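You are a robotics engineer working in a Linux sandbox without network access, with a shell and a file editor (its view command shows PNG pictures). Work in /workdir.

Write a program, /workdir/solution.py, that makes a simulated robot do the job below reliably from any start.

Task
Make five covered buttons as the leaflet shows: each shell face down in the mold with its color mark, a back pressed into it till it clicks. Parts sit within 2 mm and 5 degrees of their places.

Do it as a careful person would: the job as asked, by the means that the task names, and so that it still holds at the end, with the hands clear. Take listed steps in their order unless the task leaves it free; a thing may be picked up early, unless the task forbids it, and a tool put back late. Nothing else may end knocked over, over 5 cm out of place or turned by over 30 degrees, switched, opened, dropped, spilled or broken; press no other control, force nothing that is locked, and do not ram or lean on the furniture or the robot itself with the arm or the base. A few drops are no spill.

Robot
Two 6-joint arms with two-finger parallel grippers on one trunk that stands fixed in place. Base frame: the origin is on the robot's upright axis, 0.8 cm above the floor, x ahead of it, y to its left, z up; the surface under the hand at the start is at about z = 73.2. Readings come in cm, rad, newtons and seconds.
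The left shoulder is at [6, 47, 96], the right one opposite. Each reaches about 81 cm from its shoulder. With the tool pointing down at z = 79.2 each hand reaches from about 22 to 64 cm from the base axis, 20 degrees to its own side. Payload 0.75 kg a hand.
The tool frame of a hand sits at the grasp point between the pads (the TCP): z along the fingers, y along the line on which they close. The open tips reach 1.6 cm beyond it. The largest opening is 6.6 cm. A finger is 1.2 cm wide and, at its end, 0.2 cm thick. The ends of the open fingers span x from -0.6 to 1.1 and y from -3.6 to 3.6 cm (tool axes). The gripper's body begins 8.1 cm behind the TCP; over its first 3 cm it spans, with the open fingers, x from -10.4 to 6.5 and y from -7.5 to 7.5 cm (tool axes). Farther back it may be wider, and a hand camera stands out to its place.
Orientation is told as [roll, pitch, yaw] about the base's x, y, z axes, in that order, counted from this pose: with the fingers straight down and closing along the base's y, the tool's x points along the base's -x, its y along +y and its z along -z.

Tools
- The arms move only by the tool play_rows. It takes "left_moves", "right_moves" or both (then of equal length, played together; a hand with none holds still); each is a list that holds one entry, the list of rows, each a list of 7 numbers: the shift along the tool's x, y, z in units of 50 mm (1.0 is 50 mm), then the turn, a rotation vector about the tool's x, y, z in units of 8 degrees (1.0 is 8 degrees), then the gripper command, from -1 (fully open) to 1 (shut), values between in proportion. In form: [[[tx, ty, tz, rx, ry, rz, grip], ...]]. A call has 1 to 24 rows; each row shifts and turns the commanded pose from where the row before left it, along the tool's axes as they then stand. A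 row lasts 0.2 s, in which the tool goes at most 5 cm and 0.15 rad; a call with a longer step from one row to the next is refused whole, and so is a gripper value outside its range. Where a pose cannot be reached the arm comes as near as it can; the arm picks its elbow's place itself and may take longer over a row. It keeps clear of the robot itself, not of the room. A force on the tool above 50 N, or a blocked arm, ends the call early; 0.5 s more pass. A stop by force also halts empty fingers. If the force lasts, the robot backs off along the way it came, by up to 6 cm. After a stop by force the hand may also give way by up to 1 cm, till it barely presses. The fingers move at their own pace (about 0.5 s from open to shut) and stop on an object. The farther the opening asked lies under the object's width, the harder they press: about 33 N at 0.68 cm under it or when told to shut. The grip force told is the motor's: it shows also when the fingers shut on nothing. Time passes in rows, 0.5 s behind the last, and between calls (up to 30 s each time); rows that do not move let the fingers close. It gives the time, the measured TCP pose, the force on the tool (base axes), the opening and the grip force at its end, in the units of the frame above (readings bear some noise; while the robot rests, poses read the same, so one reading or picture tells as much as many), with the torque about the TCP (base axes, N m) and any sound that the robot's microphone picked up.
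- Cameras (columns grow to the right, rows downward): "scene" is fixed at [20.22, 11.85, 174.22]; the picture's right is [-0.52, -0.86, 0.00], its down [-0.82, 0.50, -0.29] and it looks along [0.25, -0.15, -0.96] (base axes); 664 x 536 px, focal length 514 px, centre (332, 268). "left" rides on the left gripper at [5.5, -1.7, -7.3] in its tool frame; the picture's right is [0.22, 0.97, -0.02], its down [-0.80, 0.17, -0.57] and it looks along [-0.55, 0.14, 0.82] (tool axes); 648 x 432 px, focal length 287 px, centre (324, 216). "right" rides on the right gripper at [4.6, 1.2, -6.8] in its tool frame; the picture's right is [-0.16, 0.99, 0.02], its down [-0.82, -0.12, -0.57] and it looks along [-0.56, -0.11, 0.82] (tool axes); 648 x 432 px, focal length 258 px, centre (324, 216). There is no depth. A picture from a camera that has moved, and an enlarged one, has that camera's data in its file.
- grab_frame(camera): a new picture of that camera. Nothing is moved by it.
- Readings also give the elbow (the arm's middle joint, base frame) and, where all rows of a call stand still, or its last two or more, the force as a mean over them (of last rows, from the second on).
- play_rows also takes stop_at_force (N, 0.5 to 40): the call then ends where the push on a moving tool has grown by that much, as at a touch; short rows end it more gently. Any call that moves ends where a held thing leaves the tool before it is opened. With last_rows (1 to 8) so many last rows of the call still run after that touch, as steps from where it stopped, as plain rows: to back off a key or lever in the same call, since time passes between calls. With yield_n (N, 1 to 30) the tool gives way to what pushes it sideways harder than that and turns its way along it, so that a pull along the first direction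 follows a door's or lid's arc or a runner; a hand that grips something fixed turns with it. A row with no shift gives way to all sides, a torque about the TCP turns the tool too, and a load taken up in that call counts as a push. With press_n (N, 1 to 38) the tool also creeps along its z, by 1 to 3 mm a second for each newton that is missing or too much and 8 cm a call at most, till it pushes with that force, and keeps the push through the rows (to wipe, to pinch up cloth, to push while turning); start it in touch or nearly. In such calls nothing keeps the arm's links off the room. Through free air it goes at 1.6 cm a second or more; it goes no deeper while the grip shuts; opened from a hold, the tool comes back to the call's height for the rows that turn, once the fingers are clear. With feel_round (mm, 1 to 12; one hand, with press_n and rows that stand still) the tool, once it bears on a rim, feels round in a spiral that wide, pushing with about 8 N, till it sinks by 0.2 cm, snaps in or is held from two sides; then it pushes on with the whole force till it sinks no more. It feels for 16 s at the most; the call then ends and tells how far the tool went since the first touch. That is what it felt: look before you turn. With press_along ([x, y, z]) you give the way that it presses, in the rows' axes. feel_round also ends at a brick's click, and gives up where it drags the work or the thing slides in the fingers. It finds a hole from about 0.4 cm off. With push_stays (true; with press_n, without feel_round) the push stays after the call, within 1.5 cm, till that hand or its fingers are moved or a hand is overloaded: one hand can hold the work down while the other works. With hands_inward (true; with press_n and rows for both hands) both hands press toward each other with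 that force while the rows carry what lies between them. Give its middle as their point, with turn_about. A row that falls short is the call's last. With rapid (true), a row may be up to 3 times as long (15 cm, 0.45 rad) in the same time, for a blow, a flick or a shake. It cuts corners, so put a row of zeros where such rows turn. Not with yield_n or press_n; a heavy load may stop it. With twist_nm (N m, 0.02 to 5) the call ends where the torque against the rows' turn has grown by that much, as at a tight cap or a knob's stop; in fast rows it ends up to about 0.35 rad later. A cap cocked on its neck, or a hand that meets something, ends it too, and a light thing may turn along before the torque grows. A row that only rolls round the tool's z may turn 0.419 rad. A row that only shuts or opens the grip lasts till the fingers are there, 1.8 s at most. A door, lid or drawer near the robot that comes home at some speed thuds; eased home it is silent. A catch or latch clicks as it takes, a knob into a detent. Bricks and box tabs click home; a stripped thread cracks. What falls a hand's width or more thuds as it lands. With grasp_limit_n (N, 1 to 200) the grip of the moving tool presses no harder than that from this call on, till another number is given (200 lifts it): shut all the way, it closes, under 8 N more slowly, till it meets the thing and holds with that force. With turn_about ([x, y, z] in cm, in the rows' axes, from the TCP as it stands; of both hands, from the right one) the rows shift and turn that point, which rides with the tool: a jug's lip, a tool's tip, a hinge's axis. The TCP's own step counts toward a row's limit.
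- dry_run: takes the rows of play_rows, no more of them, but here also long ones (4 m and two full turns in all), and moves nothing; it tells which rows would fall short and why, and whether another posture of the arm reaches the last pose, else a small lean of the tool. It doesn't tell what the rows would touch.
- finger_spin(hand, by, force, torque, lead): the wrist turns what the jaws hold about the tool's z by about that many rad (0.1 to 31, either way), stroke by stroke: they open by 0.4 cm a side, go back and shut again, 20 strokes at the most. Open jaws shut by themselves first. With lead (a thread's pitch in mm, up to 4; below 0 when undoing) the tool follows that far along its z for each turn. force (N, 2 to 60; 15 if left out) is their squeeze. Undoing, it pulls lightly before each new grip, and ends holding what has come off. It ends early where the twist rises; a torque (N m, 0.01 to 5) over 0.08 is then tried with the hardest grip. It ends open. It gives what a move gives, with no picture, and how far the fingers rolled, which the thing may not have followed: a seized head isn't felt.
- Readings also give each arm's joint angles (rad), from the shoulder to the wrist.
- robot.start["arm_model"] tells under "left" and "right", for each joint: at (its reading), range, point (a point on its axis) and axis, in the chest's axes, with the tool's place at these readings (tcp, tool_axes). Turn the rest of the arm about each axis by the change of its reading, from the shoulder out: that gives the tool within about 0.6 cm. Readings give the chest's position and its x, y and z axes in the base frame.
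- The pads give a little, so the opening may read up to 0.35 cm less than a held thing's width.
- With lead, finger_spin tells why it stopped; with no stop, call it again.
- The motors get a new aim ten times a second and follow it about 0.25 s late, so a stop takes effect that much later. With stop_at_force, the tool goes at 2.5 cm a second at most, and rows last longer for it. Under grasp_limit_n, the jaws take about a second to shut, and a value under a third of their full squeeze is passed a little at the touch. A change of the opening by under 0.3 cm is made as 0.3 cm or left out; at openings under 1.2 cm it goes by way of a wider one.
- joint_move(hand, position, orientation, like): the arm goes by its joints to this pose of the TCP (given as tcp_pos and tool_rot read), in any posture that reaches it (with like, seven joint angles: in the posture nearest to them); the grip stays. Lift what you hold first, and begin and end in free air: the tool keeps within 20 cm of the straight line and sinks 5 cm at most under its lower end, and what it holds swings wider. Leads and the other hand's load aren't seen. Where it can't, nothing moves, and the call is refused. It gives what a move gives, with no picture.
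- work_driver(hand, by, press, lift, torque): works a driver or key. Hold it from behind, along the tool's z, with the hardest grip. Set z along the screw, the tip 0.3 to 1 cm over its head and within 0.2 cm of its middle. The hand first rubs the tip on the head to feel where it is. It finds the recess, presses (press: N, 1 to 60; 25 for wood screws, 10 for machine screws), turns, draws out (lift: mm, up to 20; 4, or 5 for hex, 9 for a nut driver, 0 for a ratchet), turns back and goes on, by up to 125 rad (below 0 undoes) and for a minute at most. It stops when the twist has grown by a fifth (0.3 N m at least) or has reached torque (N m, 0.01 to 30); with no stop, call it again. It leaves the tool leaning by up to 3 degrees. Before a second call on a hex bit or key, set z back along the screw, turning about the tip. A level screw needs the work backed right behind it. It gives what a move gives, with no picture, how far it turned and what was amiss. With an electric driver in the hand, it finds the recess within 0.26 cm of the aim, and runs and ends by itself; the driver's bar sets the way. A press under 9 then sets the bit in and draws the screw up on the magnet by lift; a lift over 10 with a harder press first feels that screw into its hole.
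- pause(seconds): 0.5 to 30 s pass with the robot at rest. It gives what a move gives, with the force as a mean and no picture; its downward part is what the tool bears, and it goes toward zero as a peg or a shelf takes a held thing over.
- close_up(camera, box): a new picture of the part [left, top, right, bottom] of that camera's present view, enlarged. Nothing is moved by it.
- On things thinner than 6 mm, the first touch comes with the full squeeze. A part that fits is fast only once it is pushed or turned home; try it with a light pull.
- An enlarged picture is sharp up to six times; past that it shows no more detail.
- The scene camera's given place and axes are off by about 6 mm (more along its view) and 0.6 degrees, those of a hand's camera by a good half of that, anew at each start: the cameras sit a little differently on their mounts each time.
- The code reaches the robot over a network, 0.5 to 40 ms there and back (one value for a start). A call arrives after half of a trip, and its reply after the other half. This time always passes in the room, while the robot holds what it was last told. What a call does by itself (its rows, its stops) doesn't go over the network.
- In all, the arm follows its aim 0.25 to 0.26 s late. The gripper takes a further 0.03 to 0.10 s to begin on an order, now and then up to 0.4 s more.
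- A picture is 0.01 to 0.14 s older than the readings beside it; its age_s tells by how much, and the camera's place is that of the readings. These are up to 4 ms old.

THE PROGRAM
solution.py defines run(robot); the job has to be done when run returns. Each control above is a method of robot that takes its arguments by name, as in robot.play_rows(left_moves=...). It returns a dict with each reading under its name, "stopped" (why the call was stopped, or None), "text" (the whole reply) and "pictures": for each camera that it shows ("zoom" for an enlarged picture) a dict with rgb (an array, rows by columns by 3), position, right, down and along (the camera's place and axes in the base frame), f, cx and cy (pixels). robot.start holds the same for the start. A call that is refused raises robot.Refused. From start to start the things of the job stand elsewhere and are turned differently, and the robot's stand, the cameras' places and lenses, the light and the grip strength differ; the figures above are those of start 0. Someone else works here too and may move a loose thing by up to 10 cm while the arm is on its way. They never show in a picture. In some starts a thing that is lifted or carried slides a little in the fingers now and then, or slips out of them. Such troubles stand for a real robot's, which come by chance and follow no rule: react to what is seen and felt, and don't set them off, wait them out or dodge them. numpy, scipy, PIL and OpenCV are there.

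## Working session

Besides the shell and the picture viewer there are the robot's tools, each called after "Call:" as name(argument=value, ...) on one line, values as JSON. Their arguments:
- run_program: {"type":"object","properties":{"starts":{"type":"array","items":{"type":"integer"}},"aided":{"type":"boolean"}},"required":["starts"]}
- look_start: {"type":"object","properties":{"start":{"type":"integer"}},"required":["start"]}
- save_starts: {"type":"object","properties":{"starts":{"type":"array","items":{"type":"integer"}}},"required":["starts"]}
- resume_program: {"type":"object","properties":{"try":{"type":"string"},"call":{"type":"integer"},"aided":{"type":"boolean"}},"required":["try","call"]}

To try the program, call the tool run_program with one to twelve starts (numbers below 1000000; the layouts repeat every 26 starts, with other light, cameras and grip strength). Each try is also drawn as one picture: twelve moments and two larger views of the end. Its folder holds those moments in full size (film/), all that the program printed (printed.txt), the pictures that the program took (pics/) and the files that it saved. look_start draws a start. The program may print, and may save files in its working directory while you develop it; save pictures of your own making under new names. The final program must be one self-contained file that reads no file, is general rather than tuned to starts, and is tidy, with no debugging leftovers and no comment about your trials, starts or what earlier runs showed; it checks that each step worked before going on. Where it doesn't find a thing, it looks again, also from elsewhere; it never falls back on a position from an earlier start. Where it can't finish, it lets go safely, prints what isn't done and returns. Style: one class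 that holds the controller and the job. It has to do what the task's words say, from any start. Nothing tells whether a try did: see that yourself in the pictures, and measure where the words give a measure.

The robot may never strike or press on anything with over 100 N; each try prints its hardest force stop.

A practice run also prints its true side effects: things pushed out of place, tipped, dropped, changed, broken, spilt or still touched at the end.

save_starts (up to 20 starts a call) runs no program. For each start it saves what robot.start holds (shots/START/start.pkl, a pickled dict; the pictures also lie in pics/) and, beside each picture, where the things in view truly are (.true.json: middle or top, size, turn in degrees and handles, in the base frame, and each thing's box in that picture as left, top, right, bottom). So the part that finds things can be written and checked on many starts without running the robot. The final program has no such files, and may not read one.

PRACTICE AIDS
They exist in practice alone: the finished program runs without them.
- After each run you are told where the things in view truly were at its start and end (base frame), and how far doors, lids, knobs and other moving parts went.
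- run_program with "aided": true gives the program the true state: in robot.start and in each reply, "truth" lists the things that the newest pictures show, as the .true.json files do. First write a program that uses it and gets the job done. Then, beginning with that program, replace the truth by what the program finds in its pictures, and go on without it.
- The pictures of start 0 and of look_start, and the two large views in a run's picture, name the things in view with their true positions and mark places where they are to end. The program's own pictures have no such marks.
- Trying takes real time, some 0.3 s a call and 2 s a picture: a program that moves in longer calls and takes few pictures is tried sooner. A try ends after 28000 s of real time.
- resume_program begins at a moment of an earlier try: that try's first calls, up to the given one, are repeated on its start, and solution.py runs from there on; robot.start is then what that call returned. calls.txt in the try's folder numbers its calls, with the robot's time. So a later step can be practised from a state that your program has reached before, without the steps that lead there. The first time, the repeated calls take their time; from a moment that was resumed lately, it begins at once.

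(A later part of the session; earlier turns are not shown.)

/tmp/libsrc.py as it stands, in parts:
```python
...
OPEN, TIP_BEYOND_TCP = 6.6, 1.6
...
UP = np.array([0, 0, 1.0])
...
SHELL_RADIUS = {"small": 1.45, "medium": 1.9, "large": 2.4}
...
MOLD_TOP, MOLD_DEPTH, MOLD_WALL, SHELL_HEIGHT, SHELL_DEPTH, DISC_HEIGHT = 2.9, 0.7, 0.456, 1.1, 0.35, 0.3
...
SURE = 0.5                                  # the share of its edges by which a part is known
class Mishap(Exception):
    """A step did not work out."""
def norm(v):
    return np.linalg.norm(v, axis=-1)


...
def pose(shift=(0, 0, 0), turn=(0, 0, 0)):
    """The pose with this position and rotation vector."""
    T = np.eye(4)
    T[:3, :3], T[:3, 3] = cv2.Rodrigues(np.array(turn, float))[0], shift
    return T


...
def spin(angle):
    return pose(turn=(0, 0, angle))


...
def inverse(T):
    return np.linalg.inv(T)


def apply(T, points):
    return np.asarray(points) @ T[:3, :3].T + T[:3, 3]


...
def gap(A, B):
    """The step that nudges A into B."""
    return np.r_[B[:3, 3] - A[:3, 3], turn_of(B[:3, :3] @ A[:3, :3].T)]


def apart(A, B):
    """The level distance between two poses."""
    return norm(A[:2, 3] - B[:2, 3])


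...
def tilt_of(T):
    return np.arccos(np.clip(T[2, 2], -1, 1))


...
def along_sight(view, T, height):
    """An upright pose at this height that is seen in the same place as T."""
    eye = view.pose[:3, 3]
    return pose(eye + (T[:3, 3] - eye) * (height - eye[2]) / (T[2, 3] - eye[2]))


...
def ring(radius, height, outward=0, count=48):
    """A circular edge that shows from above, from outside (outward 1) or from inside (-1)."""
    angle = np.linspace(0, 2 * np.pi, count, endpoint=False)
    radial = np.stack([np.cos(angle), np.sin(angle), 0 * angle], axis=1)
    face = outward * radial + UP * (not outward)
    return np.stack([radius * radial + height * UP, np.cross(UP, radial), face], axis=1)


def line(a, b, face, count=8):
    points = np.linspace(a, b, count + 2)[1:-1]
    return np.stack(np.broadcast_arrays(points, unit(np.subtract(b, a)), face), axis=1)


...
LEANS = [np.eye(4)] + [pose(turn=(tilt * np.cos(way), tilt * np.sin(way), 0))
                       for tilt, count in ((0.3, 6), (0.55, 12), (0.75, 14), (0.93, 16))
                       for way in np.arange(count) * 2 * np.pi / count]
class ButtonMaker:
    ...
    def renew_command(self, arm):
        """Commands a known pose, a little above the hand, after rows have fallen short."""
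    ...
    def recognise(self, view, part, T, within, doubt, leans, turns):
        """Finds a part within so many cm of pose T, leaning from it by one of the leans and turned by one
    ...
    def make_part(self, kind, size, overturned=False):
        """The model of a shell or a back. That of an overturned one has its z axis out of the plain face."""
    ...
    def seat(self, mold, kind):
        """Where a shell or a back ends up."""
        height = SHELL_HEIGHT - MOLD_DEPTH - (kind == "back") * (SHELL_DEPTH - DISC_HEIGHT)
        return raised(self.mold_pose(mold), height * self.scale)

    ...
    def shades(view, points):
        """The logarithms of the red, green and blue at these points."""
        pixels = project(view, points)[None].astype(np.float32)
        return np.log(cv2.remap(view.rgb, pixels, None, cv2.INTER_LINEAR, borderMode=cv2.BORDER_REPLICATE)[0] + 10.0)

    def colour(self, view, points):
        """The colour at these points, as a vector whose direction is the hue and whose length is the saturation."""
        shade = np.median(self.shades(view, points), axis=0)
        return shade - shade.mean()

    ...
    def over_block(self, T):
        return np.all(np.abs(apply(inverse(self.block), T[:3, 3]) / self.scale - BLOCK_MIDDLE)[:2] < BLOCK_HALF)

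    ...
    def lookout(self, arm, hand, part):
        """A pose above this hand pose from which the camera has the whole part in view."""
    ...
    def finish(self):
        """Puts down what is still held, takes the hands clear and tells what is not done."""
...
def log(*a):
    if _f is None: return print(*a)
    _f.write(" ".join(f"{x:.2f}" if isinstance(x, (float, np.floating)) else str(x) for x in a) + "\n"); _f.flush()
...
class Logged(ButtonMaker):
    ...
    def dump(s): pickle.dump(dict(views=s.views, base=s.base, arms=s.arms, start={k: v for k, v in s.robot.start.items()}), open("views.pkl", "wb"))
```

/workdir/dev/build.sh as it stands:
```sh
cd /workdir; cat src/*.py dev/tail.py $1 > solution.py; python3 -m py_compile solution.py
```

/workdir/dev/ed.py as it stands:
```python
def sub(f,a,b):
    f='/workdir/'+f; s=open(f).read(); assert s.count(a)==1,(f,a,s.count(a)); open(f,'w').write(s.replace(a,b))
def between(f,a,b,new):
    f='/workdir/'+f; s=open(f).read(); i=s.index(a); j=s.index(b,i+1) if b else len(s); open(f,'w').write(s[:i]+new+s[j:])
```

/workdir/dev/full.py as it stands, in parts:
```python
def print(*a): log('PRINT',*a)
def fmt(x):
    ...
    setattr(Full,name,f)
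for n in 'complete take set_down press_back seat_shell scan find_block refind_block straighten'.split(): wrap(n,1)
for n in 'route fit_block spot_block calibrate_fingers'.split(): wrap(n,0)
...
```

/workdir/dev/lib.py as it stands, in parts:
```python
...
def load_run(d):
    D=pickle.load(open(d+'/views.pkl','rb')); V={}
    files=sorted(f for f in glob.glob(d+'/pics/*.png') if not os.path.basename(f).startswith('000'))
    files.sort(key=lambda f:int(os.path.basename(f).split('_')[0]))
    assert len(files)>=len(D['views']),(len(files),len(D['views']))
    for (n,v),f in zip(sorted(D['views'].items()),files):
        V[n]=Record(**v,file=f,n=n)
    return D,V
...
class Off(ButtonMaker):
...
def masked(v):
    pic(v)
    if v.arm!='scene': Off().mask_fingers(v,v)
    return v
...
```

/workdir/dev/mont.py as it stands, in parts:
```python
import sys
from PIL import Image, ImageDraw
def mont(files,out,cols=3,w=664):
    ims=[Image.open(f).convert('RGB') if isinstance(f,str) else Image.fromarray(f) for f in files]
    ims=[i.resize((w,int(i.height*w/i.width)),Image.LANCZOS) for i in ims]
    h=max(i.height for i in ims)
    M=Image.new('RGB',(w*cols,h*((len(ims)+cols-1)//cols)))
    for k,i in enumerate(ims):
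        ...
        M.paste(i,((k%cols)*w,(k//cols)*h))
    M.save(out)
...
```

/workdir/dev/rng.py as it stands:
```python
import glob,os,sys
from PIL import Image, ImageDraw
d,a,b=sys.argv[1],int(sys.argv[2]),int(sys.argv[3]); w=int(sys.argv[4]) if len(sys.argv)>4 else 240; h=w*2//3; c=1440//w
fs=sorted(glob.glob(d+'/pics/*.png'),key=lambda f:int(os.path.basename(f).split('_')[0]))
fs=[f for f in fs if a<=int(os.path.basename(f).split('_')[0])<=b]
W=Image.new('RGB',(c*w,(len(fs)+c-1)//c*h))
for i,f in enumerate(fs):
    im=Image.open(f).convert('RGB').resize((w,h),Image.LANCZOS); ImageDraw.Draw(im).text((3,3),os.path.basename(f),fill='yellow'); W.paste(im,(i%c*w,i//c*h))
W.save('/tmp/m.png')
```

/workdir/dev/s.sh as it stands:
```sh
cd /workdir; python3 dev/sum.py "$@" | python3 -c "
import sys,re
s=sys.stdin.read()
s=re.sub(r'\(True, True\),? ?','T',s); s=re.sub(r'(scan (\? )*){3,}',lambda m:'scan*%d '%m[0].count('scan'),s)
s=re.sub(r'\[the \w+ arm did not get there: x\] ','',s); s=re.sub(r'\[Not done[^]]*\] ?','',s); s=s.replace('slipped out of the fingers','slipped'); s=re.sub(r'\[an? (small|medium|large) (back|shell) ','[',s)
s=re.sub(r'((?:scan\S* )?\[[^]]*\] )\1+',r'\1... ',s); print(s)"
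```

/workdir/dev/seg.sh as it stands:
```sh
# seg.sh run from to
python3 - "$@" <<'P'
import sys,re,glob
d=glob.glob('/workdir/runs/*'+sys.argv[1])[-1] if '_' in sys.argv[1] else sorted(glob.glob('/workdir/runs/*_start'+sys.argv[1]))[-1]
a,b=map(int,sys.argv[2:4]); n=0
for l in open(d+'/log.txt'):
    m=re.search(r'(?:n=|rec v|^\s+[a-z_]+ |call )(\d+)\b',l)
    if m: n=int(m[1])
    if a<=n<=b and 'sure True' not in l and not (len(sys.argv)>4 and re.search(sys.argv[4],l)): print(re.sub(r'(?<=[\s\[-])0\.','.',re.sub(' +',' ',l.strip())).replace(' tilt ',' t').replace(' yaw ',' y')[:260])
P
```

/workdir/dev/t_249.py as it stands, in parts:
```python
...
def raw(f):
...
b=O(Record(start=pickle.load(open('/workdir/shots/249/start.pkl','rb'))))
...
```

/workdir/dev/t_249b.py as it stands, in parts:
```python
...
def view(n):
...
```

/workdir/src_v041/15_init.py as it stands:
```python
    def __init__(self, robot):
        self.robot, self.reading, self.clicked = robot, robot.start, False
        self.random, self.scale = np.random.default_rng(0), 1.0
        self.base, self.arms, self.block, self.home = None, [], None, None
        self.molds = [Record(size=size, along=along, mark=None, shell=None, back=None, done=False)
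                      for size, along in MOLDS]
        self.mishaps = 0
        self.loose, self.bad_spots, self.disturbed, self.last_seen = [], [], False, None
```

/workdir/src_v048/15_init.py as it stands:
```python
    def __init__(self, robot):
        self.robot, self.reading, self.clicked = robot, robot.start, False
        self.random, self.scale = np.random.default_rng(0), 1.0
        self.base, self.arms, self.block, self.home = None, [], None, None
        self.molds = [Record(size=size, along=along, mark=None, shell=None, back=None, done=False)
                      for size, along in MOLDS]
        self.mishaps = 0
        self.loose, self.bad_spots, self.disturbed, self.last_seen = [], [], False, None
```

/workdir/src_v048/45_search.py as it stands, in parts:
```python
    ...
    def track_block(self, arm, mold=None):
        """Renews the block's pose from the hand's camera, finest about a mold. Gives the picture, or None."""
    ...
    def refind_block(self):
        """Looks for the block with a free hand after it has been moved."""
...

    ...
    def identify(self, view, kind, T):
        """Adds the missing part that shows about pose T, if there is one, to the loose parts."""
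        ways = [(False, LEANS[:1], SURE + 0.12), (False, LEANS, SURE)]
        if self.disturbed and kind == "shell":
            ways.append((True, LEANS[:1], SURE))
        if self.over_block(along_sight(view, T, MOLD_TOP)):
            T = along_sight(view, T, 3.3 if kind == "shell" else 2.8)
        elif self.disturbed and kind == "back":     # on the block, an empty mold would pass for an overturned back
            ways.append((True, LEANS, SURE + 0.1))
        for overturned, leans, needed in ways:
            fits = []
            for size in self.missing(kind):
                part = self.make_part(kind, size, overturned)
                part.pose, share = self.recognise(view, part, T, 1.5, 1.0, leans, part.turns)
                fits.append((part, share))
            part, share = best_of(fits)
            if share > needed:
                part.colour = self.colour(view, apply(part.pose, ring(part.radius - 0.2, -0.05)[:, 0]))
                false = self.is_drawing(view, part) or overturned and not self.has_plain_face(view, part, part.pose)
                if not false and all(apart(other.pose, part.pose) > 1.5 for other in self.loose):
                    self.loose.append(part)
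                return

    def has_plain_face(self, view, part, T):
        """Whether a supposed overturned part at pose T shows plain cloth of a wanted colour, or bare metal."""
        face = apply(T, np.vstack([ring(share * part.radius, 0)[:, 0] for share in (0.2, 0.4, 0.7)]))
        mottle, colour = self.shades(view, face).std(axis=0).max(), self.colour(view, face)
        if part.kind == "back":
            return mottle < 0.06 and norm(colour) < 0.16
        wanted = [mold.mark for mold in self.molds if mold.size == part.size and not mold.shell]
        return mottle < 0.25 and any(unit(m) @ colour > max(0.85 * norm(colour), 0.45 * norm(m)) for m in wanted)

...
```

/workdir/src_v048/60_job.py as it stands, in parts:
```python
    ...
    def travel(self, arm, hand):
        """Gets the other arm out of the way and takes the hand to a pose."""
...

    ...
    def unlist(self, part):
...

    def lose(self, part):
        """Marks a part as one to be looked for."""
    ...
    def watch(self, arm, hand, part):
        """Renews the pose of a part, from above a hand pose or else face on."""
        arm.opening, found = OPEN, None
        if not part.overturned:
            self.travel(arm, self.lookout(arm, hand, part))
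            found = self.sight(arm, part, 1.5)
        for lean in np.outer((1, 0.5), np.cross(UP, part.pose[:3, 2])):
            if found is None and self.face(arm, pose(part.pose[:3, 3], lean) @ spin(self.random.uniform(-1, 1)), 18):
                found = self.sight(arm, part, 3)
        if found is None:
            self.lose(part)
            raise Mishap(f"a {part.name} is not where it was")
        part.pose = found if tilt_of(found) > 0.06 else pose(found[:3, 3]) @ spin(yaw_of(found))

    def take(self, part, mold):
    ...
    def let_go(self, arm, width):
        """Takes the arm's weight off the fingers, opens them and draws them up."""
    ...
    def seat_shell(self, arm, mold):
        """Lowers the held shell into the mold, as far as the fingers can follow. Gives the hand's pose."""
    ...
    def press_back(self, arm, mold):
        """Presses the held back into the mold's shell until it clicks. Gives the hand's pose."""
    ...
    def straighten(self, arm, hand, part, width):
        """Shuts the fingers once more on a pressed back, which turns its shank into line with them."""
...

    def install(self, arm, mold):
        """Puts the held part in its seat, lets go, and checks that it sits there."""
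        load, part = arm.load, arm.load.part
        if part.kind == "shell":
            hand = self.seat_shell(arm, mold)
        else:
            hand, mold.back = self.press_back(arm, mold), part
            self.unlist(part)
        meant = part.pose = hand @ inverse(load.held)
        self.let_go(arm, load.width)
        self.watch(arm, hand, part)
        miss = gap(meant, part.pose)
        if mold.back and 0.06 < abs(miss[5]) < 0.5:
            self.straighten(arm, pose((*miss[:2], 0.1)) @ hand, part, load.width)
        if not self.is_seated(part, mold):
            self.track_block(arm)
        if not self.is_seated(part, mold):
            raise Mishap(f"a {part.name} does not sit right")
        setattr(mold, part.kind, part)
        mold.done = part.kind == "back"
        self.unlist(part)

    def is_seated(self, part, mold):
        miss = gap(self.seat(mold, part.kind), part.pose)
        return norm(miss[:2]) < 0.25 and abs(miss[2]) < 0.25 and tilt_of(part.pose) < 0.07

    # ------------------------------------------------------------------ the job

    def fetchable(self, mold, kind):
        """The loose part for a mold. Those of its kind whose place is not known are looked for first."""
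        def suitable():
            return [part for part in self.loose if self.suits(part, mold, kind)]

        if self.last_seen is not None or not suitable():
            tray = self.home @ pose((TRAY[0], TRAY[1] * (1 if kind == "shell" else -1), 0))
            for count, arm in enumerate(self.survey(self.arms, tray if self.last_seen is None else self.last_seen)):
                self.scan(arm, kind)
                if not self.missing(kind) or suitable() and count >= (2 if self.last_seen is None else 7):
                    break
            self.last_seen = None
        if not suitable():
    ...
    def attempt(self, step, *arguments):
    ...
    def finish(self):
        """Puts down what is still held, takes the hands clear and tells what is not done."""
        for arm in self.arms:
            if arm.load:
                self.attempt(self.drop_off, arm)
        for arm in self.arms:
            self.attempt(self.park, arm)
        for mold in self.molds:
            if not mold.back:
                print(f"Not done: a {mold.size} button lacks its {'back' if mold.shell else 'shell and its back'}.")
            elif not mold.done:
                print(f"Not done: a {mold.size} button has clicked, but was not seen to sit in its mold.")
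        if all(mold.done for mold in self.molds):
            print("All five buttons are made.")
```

```bash
cd /workdir/dev && cat > t_over3.py <<'E'
from lib import *
cv2.setNumThreads(1)
def stats(b,v,p):
    local=np.vstack([ring(k*p.radius,0)[:,0] for k in (.2,.4,.7)]); face=apply(p.pose,local); sh=b.shades(v,face)
    A=local+UP; res=sh-A@np.linalg.lstsq(A,sh,rcond=None)[0]
    return 'raw %.3f flat %.3f col %.2f'%(sh.std(axis=0).max(),res.std(axis=0).max(),norm(b.colour(v,face)))
if __name__=='__main__':
  for d in sys.argv[1:]:
    D,V=load_run(d); done=[]; cnt=0
    for n,v in V.items():
        if not getattr(v,'rec',None) or v.rec[0][4]!=1.0 or v.rec[0][3]!=1.5 or not v.truth: continue
        kind,_,T,*_,sc=v.rec[0]
        if kind!='back' or T[2,3]>2: continue
        if any(norm(e-v.pose[:3,3])<3 and apart(T,t)<1 for e,t in done): continue
        near=[t for t in v.truth if 'button back' in t['name'] and norm(apply(D['base'],t['centre'])[:2]-T[:2,3])<3]
        if near and all(t['tilt']<60 for t in near): continue
        done.append((v.pose[:3,3],T)); masked(v); b=Off(sc); cnt+=1
        for size in SHELL_RADIUS:
            p=b.make_part(kind,size,True); p.pose,s=b.recognise(v,p,T,1.5,1.0,LEANS,p.turns)
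            true=any(size in t['name'] for t in near)
            if s>.45 or true: print(os.path.basename(d),n,'TRUE' if true else 'other' if near else 'false',p.size,f'z{p.pose[2,3]:.1f} tilt {np.degrees(tilt_of(p.pose)):.0f} share {s:.2f}',stats(b,v,p),flush=True)
        v.rgb=v.slopes=v.fields=v.hidden=None
    print('#',d,cnt,flush=True)
E
export OMP_NUM_THREADS=1 OPENBLAS_NUM_THREADS=1
(timeout 560 python3 t_over3.py ../runs/047_* ../runs/046_* ../runs/040_* ../runs/039_* > /tmp/o1.txt 2>&1 &) ; timeout 560 python3 t_over3.py ../runs/035_* ../runs/031_* ../runs/03[234]_* > /tmp/o2.txt 2>&1; sleep 5; grep -h '#' /tmp/o[12].txt | awk '{s+=$3} END {print NR, s}'; grep -h TRUE /tmp/o[12].txt; echo; grep -hc 'false' /tmp/o[12].txt; grep -h 'false\|other' /tmp/o[12].txt | awk '$13<0.1 && $15<0.2' | head -60; tail -n 2 /tmp/o[12].txt
```

```text
35 240
047_start14 427 TRUE large z1.2 tilt 28 share 0.72 raw 0.020 flat 0.008 col 0.08
035_start50 229 TRUE small z2.1 tilt 47 share 0.75 raw 0.013 flat 0.007 col 0.05
031_start27 2320 TRUE small z1.2 tilt 48 share 0.77 raw 0.022 flat 0.015 col 0.10
031_start27 2341 TRUE small z1.2 tilt 49 share 0.77 raw 0.019 flat 0.011 col 0.05
031_start27 2350 TRUE small z0.7 tilt 42 share 0.33 raw 0.710 flat 0.687 col 0.09
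031_start27 2451 TRUE small z1.2 tilt 48 share 0.76 raw 0.017 flat 0.009 col 0.05
031_start27 2455 TRUE small z0.0 tilt 17 share 0.30 raw 0.555 flat 0.485 col 0.17
031_start27 2463 TRUE small z1.1 tilt 47 share 0.77 raw 0.027 flat 0.013 col 0.12
031_start27 2481 TRUE small z1.2 tilt 38 share 0.36 raw 0.600 flat 0.456 col 0.18
031_start27 2764 TRUE small z1.1 tilt 47 share 0.73 raw 0.012 flat 0.011 col 0.06
031_start27 2783 TRUE small z0.7 tilt 20 share 0.35 raw 0.768 flat 0.731 col 0.21
031_start27 2838 TRUE small z0.7 tilt 18 share 0.32 raw 0.686 flat 0.668 col 0.30
031_start49 134 TRUE small z1.1 tilt 47 share 0.78 raw 0.014 flat 0.006 col 0.11
031_start49 142 TRUE small z1.1 tilt 48 share 0.74 raw 0.007 flat 0.005 col 0.05
031_start49 164 TRUE small z0.8 tilt 32 share 0.30 raw 0.662 flat 0.660 col 0.10
031_start49 173 TRUE small z1.0 tilt 25 share 0.37 raw 0.695 flat 0.656 col 0.07
032_start37 123 TRUE small z0.6 tilt 45 share 0.33 raw 0.748 flat 0.692 col 0.02
032_start37 132 TRUE small z1.2 tilt 48 share 0.68 raw 0.032 flat 0.016 col 0.12
032_start37 458 TRUE small z1.1 tilt 47 share 0.67 raw 0.031 flat 0.017 col 0.12
032_start37 586 TRUE large z1.3 tilt 0 share 0.79 raw 0.016 flat 0.010 col 0.01
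032_start37 596 TRUE large z1.3 tilt 0 share 0.84 raw 0.019 flat 0.008 col 0.00
032_start37 679 TRUE large z1.3 tilt 0 share 0.81 raw 0.042 flat 0.011 col 0.02
034_start37 135 TRUE small z1.2 tilt 58 share 0.66 raw 0.025 flat 0.016 col 0.19
034_start37 150 TRUE small z1.2 tilt 58 share 0.76 raw 0.034 flat 0.012 col 0.10
034_start37 231 TRUE small z1.2 tilt 58 share 0.65 raw 0.024 flat 0.018 col 0.20
034_start37 517 TRUE small z1.1 tilt 48 share 0.73 raw 0.026 flat 0.011 col 0.05
034_start37 671 TRUE medium z1.2 tilt 36 share 0.78 raw 0.039 flat 0.012 col 0.05
034_start38 123 TRUE small z0.2 tilt 21 share 0.33 raw 0.708 flat 0.632 col 0.14
034_start38 153 TRUE small z2.8 tilt 42 share 0.26 raw 0.217 flat 0.170 col 0.24
034_start38 195 TRUE small z1.1 tilt 47 share 0.73 raw 0.027 flat 0.017 col 0.09
034_start38 389 TRUE small z1.1 tilt 58 share 0.69 raw 0.033 flat 0.027 col 0.24
034_start38 454 TRUE small z1.0 tilt 59 share 0.69 raw 0.037 flat 0.016 col 0.11
034_start38 656 TRUE medium z1.2 tilt 36 share 0.71 raw 0.024 flat 0.013 col 0.09

1
243
==> /tmp/o1.txt <==
# ../runs/039_start217 0
# ../runs/039_start47 0

==> /tmp/o2.txt <==
034_start38 656 TRUE medium z1.2 tilt 36 share 0.71 raw 0.024 flat 0.013 col 0.09
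# ../runs/034_start38 44
```

```bash
cd /workdir/dev && grep -h 'false\|other' /tmp/o[12].txt | awk '$13<0.2' | sort -k15 -n | head -12; cat > t_249d.py <<'E'
from t_249b import *
from t_over3 import stats
k=int(sys.argv[1])
for n in P:
    if n<423 or n>700 or n%2!=k or 'zoom' not in P[n][0]: continue
    v=view(n); ray=v.pose[:3,:3]@np.r_[(324,216)-v.centre,v.f]; e=v.pose[:3,3]; T=pose(e+ray*(1-e[2])/ray[2])
    if ray[2]>0 or b.over_block(along_sight(v,T,MOLD_TOP)): continue
    for size in SHELL_RADIUS:
        p=b.make_part('back',size,True); p.pose,s=b.recognise(v,p,T,1.5,1.,LEANS,p.turns)
        if s>.45: print('249',n,'TRUE' if apart(p.pose,true)<1.5 else 'false',size,f'z{p.pose[2,3]:.1f} tilt {np.degrees(tilt_of(p.pose)):.0f} share {s:.2f}',stats(b,v,p),flush=True)
E
export OMP_NUM_THREADS=1 OPENBLAS_NUM_THREADS=1
timeout 560 python3 t_249d.py 0 > /tmp/o3.txt 2>&1 & timeout 560 python3 t_249d.py 1 > /tmp/o4.txt 2>&1; wait; echo; grep -h TRUE /tmp/o[34].txt; echo; cat /tmp/o[34].txt | grep -c false; grep -h false /tmp/o[34].txt | awk '$13<0.15' | sort -k15 -n | head -12
```

```text
032_start37 766 false small z1.2 tilt 3 share 0.55 raw 0.244 flat 0.189 col 0.01
031_start27 2494 false small z3.7 tilt 4 share 0.60 raw 0.160 flat 0.150 col 0.02
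034_start38 405 false small z1.8 tilt 14 share 0.76 raw 0.209 flat 0.192 col 0.02
032_start38 964 false small z0.3 tilt 31 share 0.66 raw 0.165 flat 0.163 col 0.04
031_start27 2371 false small z0.4 tilt 17 share 0.81 raw 0.169 flat 0.168 col 0.06
031_start27 2837 false medium z-1.2 tilt 3 share 0.57 raw 0.053 flat 0.036 col 0.21
031_start27 2343 false medium z-0.3 tilt 8 share 0.46 raw 0.110 flat 0.068 col 0.22
031_start27 2452 false medium z-0.4 tilt 10 share 0.54 raw 0.166 flat 0.097 col 0.22
032_start38 928 false medium z2.2 tilt 6 share 0.61 raw 0.053 flat 0.030 col 0.23
032_start38 918 false medium z1.2 tilt 6 share 0.63 raw 0.048 flat 0.030 col 0.24
032_start38 924 false small z3.2 tilt 21 share 0.62 raw 0.055 flat 0.015 col 0.24
034_start38 430 false small z-1.5 tilt 18 share 0.59 raw 0.033 flat 0.015 col 0.24

249 438 TRUE medium z1.1 tilt 36 share 0.59 raw 0.055 flat 0.021 col 0.04
249 462 TRUE medium z1.1 tilt 36 share 0.61 raw 0.074 flat 0.020 col 0.04
249 606 TRUE medium z1.1 tilt 36 share 0.56 raw 0.438 flat 0.312 col 0.04
249 579 TRUE medium z1.1 tilt 36 share 0.57 raw 0.059 flat 0.027 col 0.03
249 651 TRUE medium z1.1 tilt 36 share 0.57 raw 0.059 flat 0.024 col 0.04
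249 673 TRUE medium z1.1 tilt 36 share 0.61 raw 0.084 flat 0.037 col 0.04

95
249 516 false medium z-1.2 tilt 27 share 0.50 raw 0.055 flat 0.038 col 0.16
249 516 false small z3.1 tilt 38 share 0.61 raw 0.046 flat 0.012 col 0.16
249 457 false small z3.2 tilt 4 share 0.60 raw 0.052 flat 0.012 col 0.18
249 514 false medium z-0.7 tilt 13 share 0.50 raw 0.052 flat 0.040 col 0.18
249 514 false small z3.5 tilt 5 share 0.58 raw 0.047 flat 0.010 col 0.18
249 551 false medium z-0.4 tilt 20 share 0.45 raw 0.049 flat 0.012 col 0.18
249 551 false small z3.7 tilt 22 share 0.56 raw 0.046 flat 0.012 col 0.18
249 457 false medium z-1.0 tilt 13 share 0.49 raw 0.138 flat 0.109 col 0.19
249 500 false small z2.7 tilt 3 share 0.67 raw 0.050 flat 0.013 col 0.19
249 529 false small z-0.4 tilt 13 share 0.55 raw 0.038 flat 0.014 col 0.19
249 550 false small z-1.5 tilt 3 share 0.63 raw 0.016 flat 0.012 col 0.19
249 599 false small z3.2 tilt 4 share 0.62 raw 0.053 flat 0.012 col 0.19
```

```bash
cd /workdir/dev && python3 - <<'E'
from ed import *
sub('src/45_search.py','ways.append((True, LEANS, SURE + 0.1))','ways.append((True, LEANS, SURE))')
sub('src/45_search.py','''        """Whether a supposed overturned part at pose T shows plain cloth of a wanted colour, or bare metal."""''',
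'''        """Whether a supposed overturned part at pose T shows plain cloth of a wanted colour, or bare metal
        about a shank's height over the mat or a board."""''')
sub('src/45_search.py','return mottle < 0.06 and norm(colour) < 0.16','return mottle < 0.1 and norm(colour) < 0.15 and 0.6 < T[2, 3] < 2.6')
f='src/60_job.py'
sub(f,'''            self.lose(part)
            raise Mishap(f"a {part.name} slipped out''','''            self.lose(part)
            for mold in self.molds:     # it may have struck a finished button
                mold.checked = False
            raise Mishap(f"a {part.name} slipped out''')
between(f,'    def install(self','    def is_seated','''    def install(self, arm, mold):
        """Puts the held part in its seat and lets go."""
        load, part = arm.load, arm.load.part
        if part.kind == "shell":
            hand = self.seat_shell(arm, mold)
        else:
            hand, mold.back = self.press_back(arm, mold), part
            self.unlist(part)
        mold.placing = (arm, load, inverse(self.block) @ hand)
        part.pose = hand @ inverse(load.held)
        self.let_go(arm, load.width)
        self.inspect(mold)

    def inspect(self, mold):
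        """Checks that the part last placed in a mold sits there, and brings a turned shank into line."""
        arm, load, on_block = mold.placing
        part, hand = load.part, self.block @ on_block
        meant = part.pose = hand @ inverse(load.held)
        self.watch(arm, hand, part)
        miss = gap(meant, part.pose)
        if mold.back and 0.06 < abs(miss[5]) < 0.5:
            self.straighten(arm, pose((*miss[:2], 0.1)) @ hand, part, load.width)
        if not self.is_seated(part, mold):
            self.track_block(arm)
        if not self.is_seated(part, mold):
            raise Mishap(f"a {part.name} does not sit right")
        setattr(mold, part.kind, part)
        mold.checked = part.kind == "back"
        self.unlist(part)

    def review(self, mold):
        """Goes back to a finished button and inspects it anew."""
        arm, _, on_block = mold.placing
        arm.opening = OPEN
        self.travel(arm, self.lookout(arm, self.block @ on_block, mold.back))
        if not self.track_block(arm, mold):
            self.refind_block()
        self.inspect(mold)

''')
sub(f,'''        """Puts down what is still held, takes the hands clear and tells what is not done."""
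        for arm in self.arms:
            if arm.load:
                self.attempt(self.drop_off, arm)
''','''        """Empties the hands, looks at the buttons in doubt, takes the hands clear and tells what is not done."""
        for arm in self.arms:
            if arm.load:
                self.attempt(self.drop_off, arm)
        for mold in self.molds:
            if mold.back and not mold.checked and not any(arm.load for arm in self.arms):
                self.attempt(self.review, mold)
''')
sub(f,'elif not mold.done:','elif not mold.checked:')
sub(f,'all(mold.done for','all(mold.checked for')
sub('src/15_init.py','back=None, done=False)','back=None, placing=None, checked=False)')
E
cd /workdir; grep -n 'done' src/*.py; awk 'length>120' src/*.py; sed -i "s/refind_block straighten'/refind_block straighten review drop_off'/" dev/full.py; cat dev/sum.py; sh dev/build.sh "dev/full.py"
```

```text
src/60_job.py:352:        """Empties the hands, looks at the buttons in doubt, takes the hands clear and tells what is not done."""
src/60_job.py:363:                print(f"Not done: a {mold.size} button lacks its {'back' if mold.shell else 'shell and its back'}.")
src/60_job.py:365:                print(f"Not done: a {mold.size} button has clicked, but was not seen to sit in its mold.")
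import sys,re
for d in sys.argv[1:]:
    out=[]
    for l in open(d+'/log.txt'):
        l=re.sub(' +',' ',l.strip())
        if l.startswith('complete'): w=l.split(); out.append(f'\n {w[1][2:]} {w[-2][4:]}{w[-1][0]}')
        elif l.startswith('scan'): out.append('scan')
        elif l.startswith('refind') or l.startswith('straighten'): out.append(l.split()[0].upper()+l.split()[1])
        elif l.startswith('route'):
            m=re.search(r'plan\((\w)\w+ (\S+) w(\S+) pitch(\S+) skew(\S+) .*rest=(\w)',l); out.append(f"{m[1]}{float(m[2]):.0f}p{m[4]}"+(f'k{m[5]}' if m[5]!='0' else '')+('E' if 1<float(m[3])<1.6 else '')+('>' if m[6]=='T' else ''))
        elif l.startswith('PRINT'): out.append('['+l[6:].replace('Trying again: ','')[:50]+']')
        elif l.startswith('held'):
            v=[[float(x) for x in g.split()] for g in re.findall(r'\[(.*?)\]',l)[:3]]
            if len(v)>2 and ('False' in l or max(map(abs,v[1]))>.25 or max(map(abs,v[2]))>4): out.append(f'H{l.split()[2][0]}{max(map(abs,v[1]))}/{max(map(abs,v[2])):.0f}')
        elif l.startswith('stays') and 'False' in l: out.append('~'+l[6:].replace('False ',''))
        elif 'sure False' in l: out.append('?')
        elif l.startswith('!!') and 'snap' not in l: out.append('!'+l.split()[2]+' '+(l.split('(')[1][:40] if 'out of reach' in l else l[12:80]))
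        elif l.startswith('END') or 'Error' in l or 'Mishap:' in l: out.append('\n '+l)
        elif l.startswith('SEATED'):
            m=re.search(r'\[(.*)\] yaw (\S+) tilt (\S+)',l); v=[float(x) for x in m[1].split()]
            if max(map(abs,v))>.12 or float(m[3])>0 or ('back' in l and abs(abs(float(m[2]))-90)>3): out.append(f'S{v} {m[2]} t{m[3]}')
    s=' '.join(out); s=re.sub(r'\n \d+ \S+ (?=\n)','',s); s=re.sub(r'\n (?=[^\n]{0,32}\n)','| ',s)
    print('==',d,s)
```

Call:
run_program(starts=[249,233,255])

```text
start 249: the program ran to its end; ended at 518 s after 524 calls; force stops 0; side effects: none; picture: runs/052_start249/film.png
truly, at the start (base frame, cm): mold block middle [55.4, 4.1, 74.9], turned -86.0 degrees; button shell middle [59.1, 32.8, 75.7], turned -86.0 degrees; button shell middle [50.9, 24.1, 75.7], turned -86.0 degrees; button shell middle [68.0, 28.7, 75.7], turned -86.0 degrees; button shell middle [50.5, 32.9, 75.7], turned -91.0 degrees; button shell middle [59.7, 24.8, 75.7], turned -86.0 degrees; small button back middle [48.5, -14.4, 74.1], turned 166.0 degrees; medium button back middle [54.3, -29.4, 75.1], turned 178.0 degrees; large button back middle [66.0, -30.2, 75.1], turned 56.0 degrees; medium button back middle [55.8, -16.0, 75.1], turned -76.0 degrees; small button back middle [53.4, -25.6, 75.1], turned 134.0 degrees; shell board middle [58.8, 31.0, 74.4], turned -86.0 degrees
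truly, at the end (base frame, cm): mold block middle [55.4, 4.1, 74.9], turned -85.0 degrees; button shell middle [55.3, 14.6, 76.1], turned -98.0 degrees; button shell middle [55.7, 9.9, 76.1], turned -97.0 degrees; button shell middle [56.1, 4.2, 76.1], turned -104.0 degrees; button shell middle [56.6, -1.6, 76.1], turned 135.0 degrees; button shell middle [57.0, -6.2, 76.1], turned -119.0 degrees; small button back middle [55.3, 14.6, 76.9], turned -85.0 degrees; medium button back middle [56.6, -1.6, 76.9], turned 95.0 degrees; large button back middle [56.1, 4.2, 76.9], turned 95.0 degrees; medium button back middle [55.7, 9.9, 76.9], turned -86.0 degrees; small button back middle [57.0, -6.2, 76.9], turned 95.0 degrees; shell board middle [58.8, 31.0, 74.4], turned -86.0 degrees; folded yellow t-shirt middle [55.1, 59.8, 76.6], turned -84.0 degrees; folded yellow t-shirt middle [56.0, 60.3, 74.5], turned -87.0 degrees; backs board middle [63.9, -21.2, 74.0], turned -86.0 degrees

start 233: the program ran to its end; ended at 444 s after 450 calls; force stops 0; side effects: none; picture: runs/052_start233/film.png
truly, at the start (base frame, cm): mold block middle [45.9, 1.8, 76.1], turned -80.0 degrees; button shell middle [46.7, 30.7, 76.9], turned -80.0 degrees; button shell middle [40.4, 21.2, 76.9], turned -80.0 degrees; button shell middle [54.9, 27.1, 76.9], turned -80.0 degrees; button shell middle [39.0, 29.3, 76.9], turned -80.0 degrees; button shell middle [48.1, 22.6, 76.9], turned -80.0 degrees; small button back middle [43.7, -34.8, 75.3], turned -127.0 degrees; medium button back middle [51.5, -32.8, 76.2], turned 3.0 degrees; large button back middle [65.9, -28.8, 76.2], turned -56.0 degrees; medium button back middle [49.6, -22.2, 76.2],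 turned -60.0 degrees; small button back middle [40.7, -16.0, 75.3], turned -125.0 degrees; shell board middle [46.6, 28.8, 75.5], turned -80.0 degrees; backs board middle [58.6, -25.3, 75.1], turned -70.0 degrees; button leaflet middle [79.4, 7.7, 88.5], turned -80.0 degrees
truly, at the end (base frame, cm): mold block middle [45.8, 1.8, 76.1], turned -80.0 degrees; button shell middle [44.8, 12.4, 77.3], turned -98.0 degrees; button shell middle [45.6, 7.8, 77.3], turned -99.0 degrees; button shell middle [46.7, 1.9, 77.3], turned -99.0 degrees; button shell middle [47.6, -4.0, 77.3], turned -171.0 degrees; button shell middle [48.4, -8.6, 77.3], turned 173.0 degrees; small button back middle [48.4, -8.6, 78.1], turned -81.0 degrees; medium button back middle [47.6, -4.0, 78.1], turned 99.0 degrees; large button back middle [46.7, 1.9, 78.1], turned 100.0 degrees; medium button back middle [45.6, 7.8, 78.1], turned -81.0 degrees; small button back middle [44.8, 12.4, 78.1], turned -80.0 degrees; shell board middle [46.6, 28.8, 75.5], turned -80.0 degrees; folded yellow t-shirt middle [40.1, 57.1, 77.8], turned -79.0 degrees; folded yellow t-shirt middle [41.0, 57.7, 75.7], turned -81.0 degrees; backs board middle [58.6, -25.3, 75.1], turned -70.0 degrees

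start 255: the program ran to its end; ended at 549 s after 561 calls; force stops 0; side effects: none; picture: runs/052_start255/film.png
truly, at the start (base frame, cm): mold block middle [55.6, -3.3, 76.3], turned -82.0 degrees; button shell middle [57.4, 25.5, 77.0], turned -82.0 degrees; button shell middle [50.8, 16.3, 77.0], turned -82.0 degrees; button shell middle [65.5, 21.7, 77.0], turned -82.0 degrees; button shell middle [49.6, 24.4, 77.0], turned -82.0 degrees; button shell middle [58.6, 17.4, 77.0], turned -82.0 degrees; small button back middle [55.8, -28.5, 76.4], turned -106.0 degrees; medium button back middle [72.7, -36.9, 76.4], turned 29.0 degrees; large button back middle [55.6, -36.1, 76.4], turned -67.0 degrees; medium button back middle [65.0, -38.6, 76.4], turned -81.0 degrees; small button back middle [56.0, -20.1, 76.4], turned 94.0 degrees; folded yellow t-shirt middle [51.7, 52.2, 78.0], turned -81.0 degrees; folded yellow t-shirt middle [52.7, 52.7, 75.9], turned -83.0 degrees; backs board middle [66.1, -29.3, 75.4], turned -88.0 degrees
truly, at the end (base frame, cm): mold block middle [55.6, -3.4, 76.3], turned -82.0 degrees; button shell middle [54.9, 7.2, 77.5], turned -88.0 degrees; button shell middle [55.5, 2.6, 77.5], turned -51.0 degrees; button shell middle [56.3, -3.3, 77.5], turned -68.0 degrees; button shell middle [57.1, -9.1, 77.5], turned -141.0 degrees; button shell middle [57.8, -13.8, 77.5], turned -138.0 degrees; small button back middle [57.8, -13.8, 78.3], turned -82.0 degrees; medium button back middle [57.1, -9.1, 78.3], turned 99.0 degrees; large button back middle [56.3, -3.3, 78.3], turned -79.0 degrees; medium button back middle [55.5, 2.6, 78.3], turned 100.0 degrees; small button back middle [54.9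, 7.2, 78.3], turned 99.0 degrees; folded yellow t-shirt middle [51.7, 52.2, 78.0], turned -81.0 degrees; shell board middle [57.3, 23.7, 75.7], turned -82.0 degrees; backs board middle [66.1, -29.3, 75.4], turned -88.0 degrees
```

```bash
cd /workdir && sh dev/s.sh runs/052_*; for d in runs/052_*; do grep -n -A8 '^review' $d/log.txt | head -30; done; cat dev/res224.py
```

```text
== runs/052_start233 | 32 11.2s scan l1p5 | 74 -11.2s l4p35 
 106 11.2b scan r6p5> [is not where it was] scan r6p5> l1p5 | 197 -11.2b r1p5 | 238 6.2s l1p5 | 270 -6.2s l3p25 | 302 6.2b r7p45 | 342 -6.2b r2p15 | 380 0.0s l2p15 | 414 0.0b r8p30k14 
 449 0.0b [All five buttons are made.] 
 END 0.9563 [] [TTTTT]
== runs/052_start249 
 32 11.2s scan l1p10 S[-0.09, 0.02, 0.13] 0.0 t0.0 | 71 -11.2s l7p10> r3p25 | 135 11.2b scan r6p5> l1p15 | 208 -11.2b r29p25E | 250 6.2s l2p15 | 283 -6.2s l5p35 | 312 6.2b r9p15> l2p20 | 385 -6.2b r30p40E | 423 0.0s l2p30 | 457 0.0b r11p25> HT0.42/1 l5p35 
 522 0.0b [All five buttons are made.] 
 END 0.9304 [] [TTTTT]
== runs/052_start255 | 32 11.2s scan l2p20 | 75 -11.2s l6p15> ? r2p20 
 136 11.2b scan scan r8p10> l2p25 [is not where it was] scan l3p30 | 237 -11.2b r4p25 | 275 6.2s l3p30 | 310 -6.2s l6p5> r2p20 | 372 6.2b r14p20k14> l4p35 | 448 -6.2b r7p45 | 485 0.0s l6p40 | 517 0.0b r32p30E 
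 560 0.0b [All five buttons are made.] 
 END 0.9446 [] [TTTTT]

class Res(Full):
    def make_arm(b,name):
        a=super().make_arm(name); b.renew_command(a); return a
    def fill(b):
        if b.late:
            for m in b.molds:
                if m.size!='large' and m.along<11: m.shell=b.make_part('shell',m.size); m.back=b.make_part('back',m.size); m.done=True
    def find_block(b):
        b.scale=1.05; b.fill(); super().find_block(); b.fill(); b.disturbed=True
def run(robot):
    b=Res(robot); b.late=robot.start['t']>500
    b.robot.start=pickle.load(open('/workdir/runs/042_start224/views.pkl','rb'))['start']
    try: b.attempt(b.work); b.finish()
    except Exception: log(traceback.format_exc())
    log('END',[(bool(m.shell),bool(m.back)) for m in b.molds]); b.dump()
```

```bash
cd /workdir && cat > dev/res249.py <<'E'
class Res(Full):
    def make_arm(b,name):
        a=super().make_arm(name); b.renew_command(a); return a
    def fill(b):
        for m in b.molds:
            if m.size!='large':
                m.shell=b.make_part('shell',m.size)
                if m.along!=-6.2: m.back=b.make_part('back',m.size)
    def find_block(b):
        b.scale=.93; b.fill(); super().find_block(); b.fill(); b.disturbed=True
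    def centre_base(b):
        super().centre_base(); b.last_seen=b.block@pose((0,-7,6))
        for m in b.molds:
            if m.back:
                p,m.back=m.back,None; p.pose=b.seat(m,'back')@spin(np.pi/2)
                plan=b.plan(p,p.pose,Record(poses=p.pose[None],costs=np.zeros(1),margin=.055)); m.back=p; log('placing',fmt(m),fmt(plan))
                m.placing=(plan.arm,Record(part=p,held=plan.after,width=plan.width),inverse(b.block)@p.pose@plan.after)
def run(robot):
    b=Res(robot)
    b.robot.start=pickle.load(open('/workdir/shots/249/start.pkl','rb'))
    try: b.attempt(b.work); b.finish()
    except Exception: log(traceback.format_exc())
    log('END',[(bool(m.shell),bool(m.back)) for m in b.molds]); b.dump()
E
sh dev/build.sh "dev/full.py dev/res249.py"
```

```text
(no output)
```

Call:
resume_program(try="049_start249", call=383)

```text
start 249: the program ran to its end; ended at 600 s after 193 calls; force stops 0; side effects: none; picture: runs/053_start249/film.png
truly, at the start (base frame, cm): mold block middle [55.4, 4.1, 74.9], turned -86.0 degrees; button shell middle [59.1, 32.8, 75.7], turned -86.0 degrees; button shell middle [50.9, 24.1, 75.7], turned -86.0 degrees; button shell middle [68.0, 28.7, 75.7], turned -86.0 degrees; button shell middle [50.5, 32.9, 75.7], turned -91.0 degrees; button shell middle [59.7, 24.8, 75.7], turned -86.0 degrees; small button back middle [48.5, -14.4, 74.1], turned 166.0 degrees; medium button back middle [54.3, -29.4, 75.1], turned 178.0 degrees; large button back middle [66.0, -30.2, 75.1], turned 56.0 degrees; medium button back middle [55.8, -16.0, 75.1], turned -76.0 degrees; small button back middle [53.4, -25.6, 75.1], turned 134.0 degrees; shell board middle [58.8, 31.0, 74.4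], turned -86.0 degrees
truly, at the end (base frame, cm): mold block middle [55.4, 4.1, 74.9], turned -86.0 degrees; button shell middle [55.3, 14.6, 76.1], turned -102.0 degrees; button shell middle [55.7, 9.9, 76.1], turned -96.0 degrees; button shell middle [56.1, 4.1, 76.1], turned -104.0 degrees; button shell middle [56.6, -1.5, 76.1], turned 136.0 degrees; button shell middle [56.9, -6.3, 76.1], turned -117.0 degrees; small button back middle [55.3, 14.6, 76.9], turned -85.0 degrees; medium button back middle [56.6, -1.5, 76.9], turned 97.0 degrees; large button back middle [56.1, 4.1, 76.9], turned 96.0 degrees; medium button back middle [55.7, 9.9, 76.9], turned -86.0 degrees; small button back middle [56.9, -6.3, 76.9], turned 95.0 degrees; shell board middle [58.8, 31.0, 74.4], turned -86.0 degrees; folded yellow t-shirt middle [55.1, 59.8, 76.6], turned -84.0 degrees; folded yellow t-shirt middle [56.0, 60.3, 74.5], turned -87.0 degrees; backs board middle [63.9, -21.2, 74.0], turned -86.0 degrees
```

```bash
cd /workdir && sh dev/s.sh runs/053_*; grep -n -A9 '^review' runs/053_*/log.txt | cut -c1-150 | head -70
```

```text
== runs/053_start249 | 34 -6.2b scan r34p50E ? ? | 72 0.0s scan l2p30 | 106 0.0b r11p25> l5p35 
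 172 0.0b [All five buttons are made.] 
 END [TTTTT]

211:review n=172 t=582 cpu=26 mold11.2
212-    fit_block 175 (v175) 0.25 -> ([55.69  0.    2.72] yaw -0.1 tilt 0.0 0.56)
213-    fit_block 176 (v175 v176) 0.08 -> ([55.68  0.04  2.71] yaw -0.1 tilt 0.0 0.57)
214-    fit_block 176 (v176) 0.08 -> ([55.67  0.04  2.7 ] yaw -0.1 tilt 0.0 0.63)
215-    rec v179 small back 1 ([55.69 10.47  3.09] yaw -89.5 tilt 0.1 0.77) 
216:review n=179 t=586 cpu=27 mold6.2
217-    fit_block 181 (v181) 0.25 -> ([55.68 -0.    2.73] yaw 0.1 tilt 0.0 0.54)
218-    fit_block 182 (v181 v182) 0.08 -> ([55.67 -0.03  2.71] yaw 0.1 tilt 0.0 0.54)
219-    fit_block 182 (v182) 0.08 -> ([55.67 -0.04  2.7 ] yaw 0.1 tilt 0.0 0.54)
220-    rec v185 medium back 1 ([55.65  5.75  3.06] yaw 89.8 tilt 0.1 0.72) 
221:review n=185 t=588 cpu=27 mold-11.2
222-  look 188 right sure True [-0.01 -0.11 -0.06] [-0.04 -0.06  0.09]
223-    fit_block 188 (v188) 0.25 -> ([55.66 -0.02  2.74] yaw -0.2 tilt 0.0 0.52)
224-    fit_block 189 (v188 v189) 0.08 -> ([55.69 -0.03  2.74] yaw -0.4 tilt 0.0 0.51)
225-    fit_block 189 (v189) 0.08 -> ([55.71 -0.03  2.76] yaw -0.7 tilt 0.0 0.52)
226-    rec v192 small back 1 ([ 55.61 -10.49   3.04] yaw -89.3 tilt 0.5 0.77) 
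227-PRINT All five buttons are made.
228-END [(True, True), (True, True), (True, True), (True, True), (True, True)]
```

```bash
cd /workdir && sh dev/seg.sh runs/053_start249 34 42 2>/dev/null | cut -c1-150 | head; grep -A8 '^scan' runs/053_start249/log.txt | head -9 | cut -c1-150
```

```text
scan n=36 t=445 cpu=5 right back
    colour [-0.02  0.01  0.01]
    colour [-0.03  0.03 -0.  ]
    colour [-0.04  0.02  0.02]
    colour [-0.02  0.03 -0.01]
    colour [-0.03  0.04 -0.  ]
    colour [-0.02  0.03 -0.01]
    colour [-0.01  0.03 -0.02]
    colour [-0.01  0.03 -0.01]
```

Call:
resume_program(try="049_start249", call=382)

```text
start 249: the program ran to its end; ended at 600 s after 197 calls; force stops 0; side effects: none; picture: runs/054_start249/film.png
truly, at the start (base frame, cm): mold block middle [55.4, 4.1, 74.9], turned -86.0 degrees; button shell middle [59.1, 32.8, 75.7], turned -86.0 degrees; button shell middle [50.9, 24.1, 75.7], turned -86.0 degrees; button shell middle [68.0, 28.7, 75.7], turned -86.0 degrees; button shell middle [50.5, 32.9, 75.7], turned -91.0 degrees; button shell middle [59.7, 24.8, 75.7], turned -86.0 degrees; small button back middle [48.5, -14.4, 74.1], turned 166.0 degrees; medium button back middle [54.3, -29.4, 75.1], turned 178.0 degrees; large button back middle [66.0, -30.2, 75.1], turned 56.0 degrees; medium button back middle [55.8, -16.0, 75.1], turned -76.0 degrees; small button back middle [53.4, -25.6, 75.1], turned 134.0 degrees; shell board middle [58.8, 31.0, 74.4], turned -86.0 degrees
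truly, at the end (base frame, cm): mold block middle [55.4, 4.1, 74.9], turned -86.0 degrees; button shell middle [55.3, 14.6, 76.1], turned -102.0 degrees; button shell middle [55.7, 9.9, 76.1], turned -96.0 degrees; button shell middle [56.2, 4.1, 76.1], turned -104.0 degrees; button shell middle [56.5, -1.6, 76.1], turned 134.0 degrees; button shell middle [56.9, -6.3, 76.1], turned -117.0 degrees; small button back middle [55.3, 14.6, 76.9], turned -85.0 degrees; medium button back middle [56.5, -1.6, 76.9], turned 96.0 degrees; large button back middle [56.2, 4.1, 76.9], turned 96.0 degrees; medium button back middle [55.7, 9.9, 76.9], turned -86.0 degrees; small button back middle [56.9, -6.3, 76.9], turned 95.0 degrees; shell board middle [58.8, 31.0, 74.4], turned -86.0 degrees; folded yellow t-shirt middle [55.1, 59.8, 76.6], turned -84.0 degrees; folded yellow t-shirt middle [56.0, 60.3, 74.5], turned -87.0 degrees; backs board middle [63.9, -21.2, 74.0], turned -86.0 degrees
```

```bash
cd /workdir && sh dev/s.sh runs/054_*; grep -n -A19 '^review' runs/054_*/log.txt | grep -v fit_block | cut -c1-150 | head -50
```

```text
== runs/054_start249 | 34 -6.2b scan r32p45E | 79 0.0s scan l2p30 | 112 0.0b r11p25> l5p35 
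 174 0.0b [All five buttons are made.] 
 END [TTTTT]

206:review n=174 t=580 cpu=24 mold11.2
210-    rec v182 small back 1 ([55.7  10.46  3.09] yaw -89.6 tilt 0.1 0.78) 
211:review n=182 t=585 cpu=24 mold6.2
215-    rec v188 medium back 1 ([55.64  5.74  3.07] yaw 89.8 tilt 0.2 0.78) 
216:review n=188 t=588 cpu=25 mold-11.2
220-    rec v195 small back 1 ([ 55.6  -10.48   3.08] yaw 90.8 tilt 0.5 0.78) 
221-PRINT All five buttons are made.
222-END [(True, True), (True, True), (True, True), (True, True), (True, True)]
```

```bash
cd /workdir && grep -v 'colour\|fit_block' runs/054_start249/log.txt | head -40 | cut -c1-160; head -3 runs/054_start249/calls.txt; python3 dev/rng.py runs/054_start249 0 48 240; ls runs/054_start249/pics | head -8
```

```text
  look 3 left sure True [-0.04  0.05  0.61] [-0.95  1.39  4.49]
  look 4 right sure True [-0.62  0.88  0.48] [ 0.62 -2.26  0.6 ]
  look 7 right sure True [ 0.19 -0.05  0.2 ] [-0.79  0.01 -0.4 ]
  look 9 right sure True [-0.11  0.13  0.  ] [ 0.02  0.08 -0.07]
  look 11 right sure True [0.16 0.01 0.01] [-0.27 -0.   -0.08]
    calibrate_fingers 14 right * -> 0.99
  look 17 left sure True [-0.2  -0.19 -0.08] [ 0.08 -0.01 -0.03]
  look 19 left sure True [ 0.13 -0.05  0.04] [-0.45 -0.04 -0.14]
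    calibrate_fingers 24 left * -> 0.99
find_block n=24 t=419 cpu=1
    spot_block 26 v26 (0.93 1.00 1.07) -> ([55.73  0.    2.7 ] yaw 0.5 tilt 0.0 0.93)
    spot_block 29 v29 (0.93) -> ([55.72  0.01  2.71] yaw 0.0 tilt 0.0 0.93)
    spot_block 33 v33 (0.93) -> ([55.71  0.02  2.7 ] yaw 0.0 tilt 0.0 0.93)
placing mold11.2 plan(left 2.3 w0.5 pitch15 skew0 z0.35 rest=False)
placing mold6.2 plan(left 3.5 w0.5 pitch25 skew0 z0.42 rest=False)
placing mold-11.2 plan(right 29.3 w1.2 pitch35 skew0 z0.48 rest=False)
complete n=34 t=437 cpu=6 mold11.2 shell
complete n=34 t=437 cpu=6 mold-11.2 shell
complete n=34 t=437 cpu=6 mold11.2 back
complete n=34 t=437 cpu=6 mold-11.2 back
complete n=34 t=437 cpu=6 mold6.2 shell
complete n=34 t=437 cpu=6 mold-6.2 shell
complete n=34 t=437 cpu=6 mold6.2 back
complete n=34 t=437 cpu=6 mold-6.2 back
scan n=36 t=444 cpu=6 right back
    rec v38 large back 1 ([55.81 -5.8   2.89] yaw 86.9 tilt 0.8 0.52) 
    rec v38 medium back 1 ([55.55 -5.83  3.24] yaw 86.7 tilt 0.2 0.67) 
    rec v39 large back 1 ([61.09 20.68  1.34] yaw 163.0 tilt 1.2 0.05) 
    rec v39 large back 49 ([61.42 21.11  0.78] yaw 115.0 tilt 9.3 0.10) 
    rec v39 large back 49 ([61.31 20.94  0.9 ] yaw -0.4 tilt 9.5 0.11) 
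    rec v40 large back 1 ([ 51.47 -10.57   3.07] yaw 89.9 tilt 1.0 0.20) 
    rec v40 large back 49 ([ 51.47 -10.56   3.06] yaw 88.0 tilt 3.2 0.19) 
    rec v41 large back 1 ([ 62.73 -34.94   1.32] yaw 50.8 tilt 0.1 0.55) 
    rec v41 large back 49 ([ 62.73 -34.94   1.32] yaw 50.8 tilt 0.1 0.55) 
take n=41 t=444 cpu=12 medium back mold-6.2
    route 41 medium back mold-6.2 -> plan(right 32.2 w1.2 pitch45 skew0 z0.53 rest=False)
    rec v44 medium back 1 ([55.59 -5.8   3.16] yaw 87.6 tilt 0.2 0.72) 
    stays 46 True part 0.42 [-0.06  0.01 -0.02]
    settle 48 2 [ 0.03 -0.04 -0.15] Fz 4.10
    settle 51 3 [ 0.04 -0.1   0.03] Fz 3.80
1 0.1 s grab_frame
2 0.2 s grab_frame
3 2.9 s play_rows
425_left.json
425_left.png
426_right.json
426_right.png
429_right.json
429_right.png
431_right.json
431_right.pngTraceback (most recent call last):
    fh = fp.fileno()
         ^^^^^^^^^
AttributeError: '_idat' object has no attribute 'fileno'

During handling of the above exception, another exception occurred:

Traceback (most recent call last):
  File "/workdir/dev/rng.py", line 9, in <module>
    W.save('/tmp/m.png')
    ~~~~~~^^^^^^^^^^^^^^
ValueError: cannot write empty image
```

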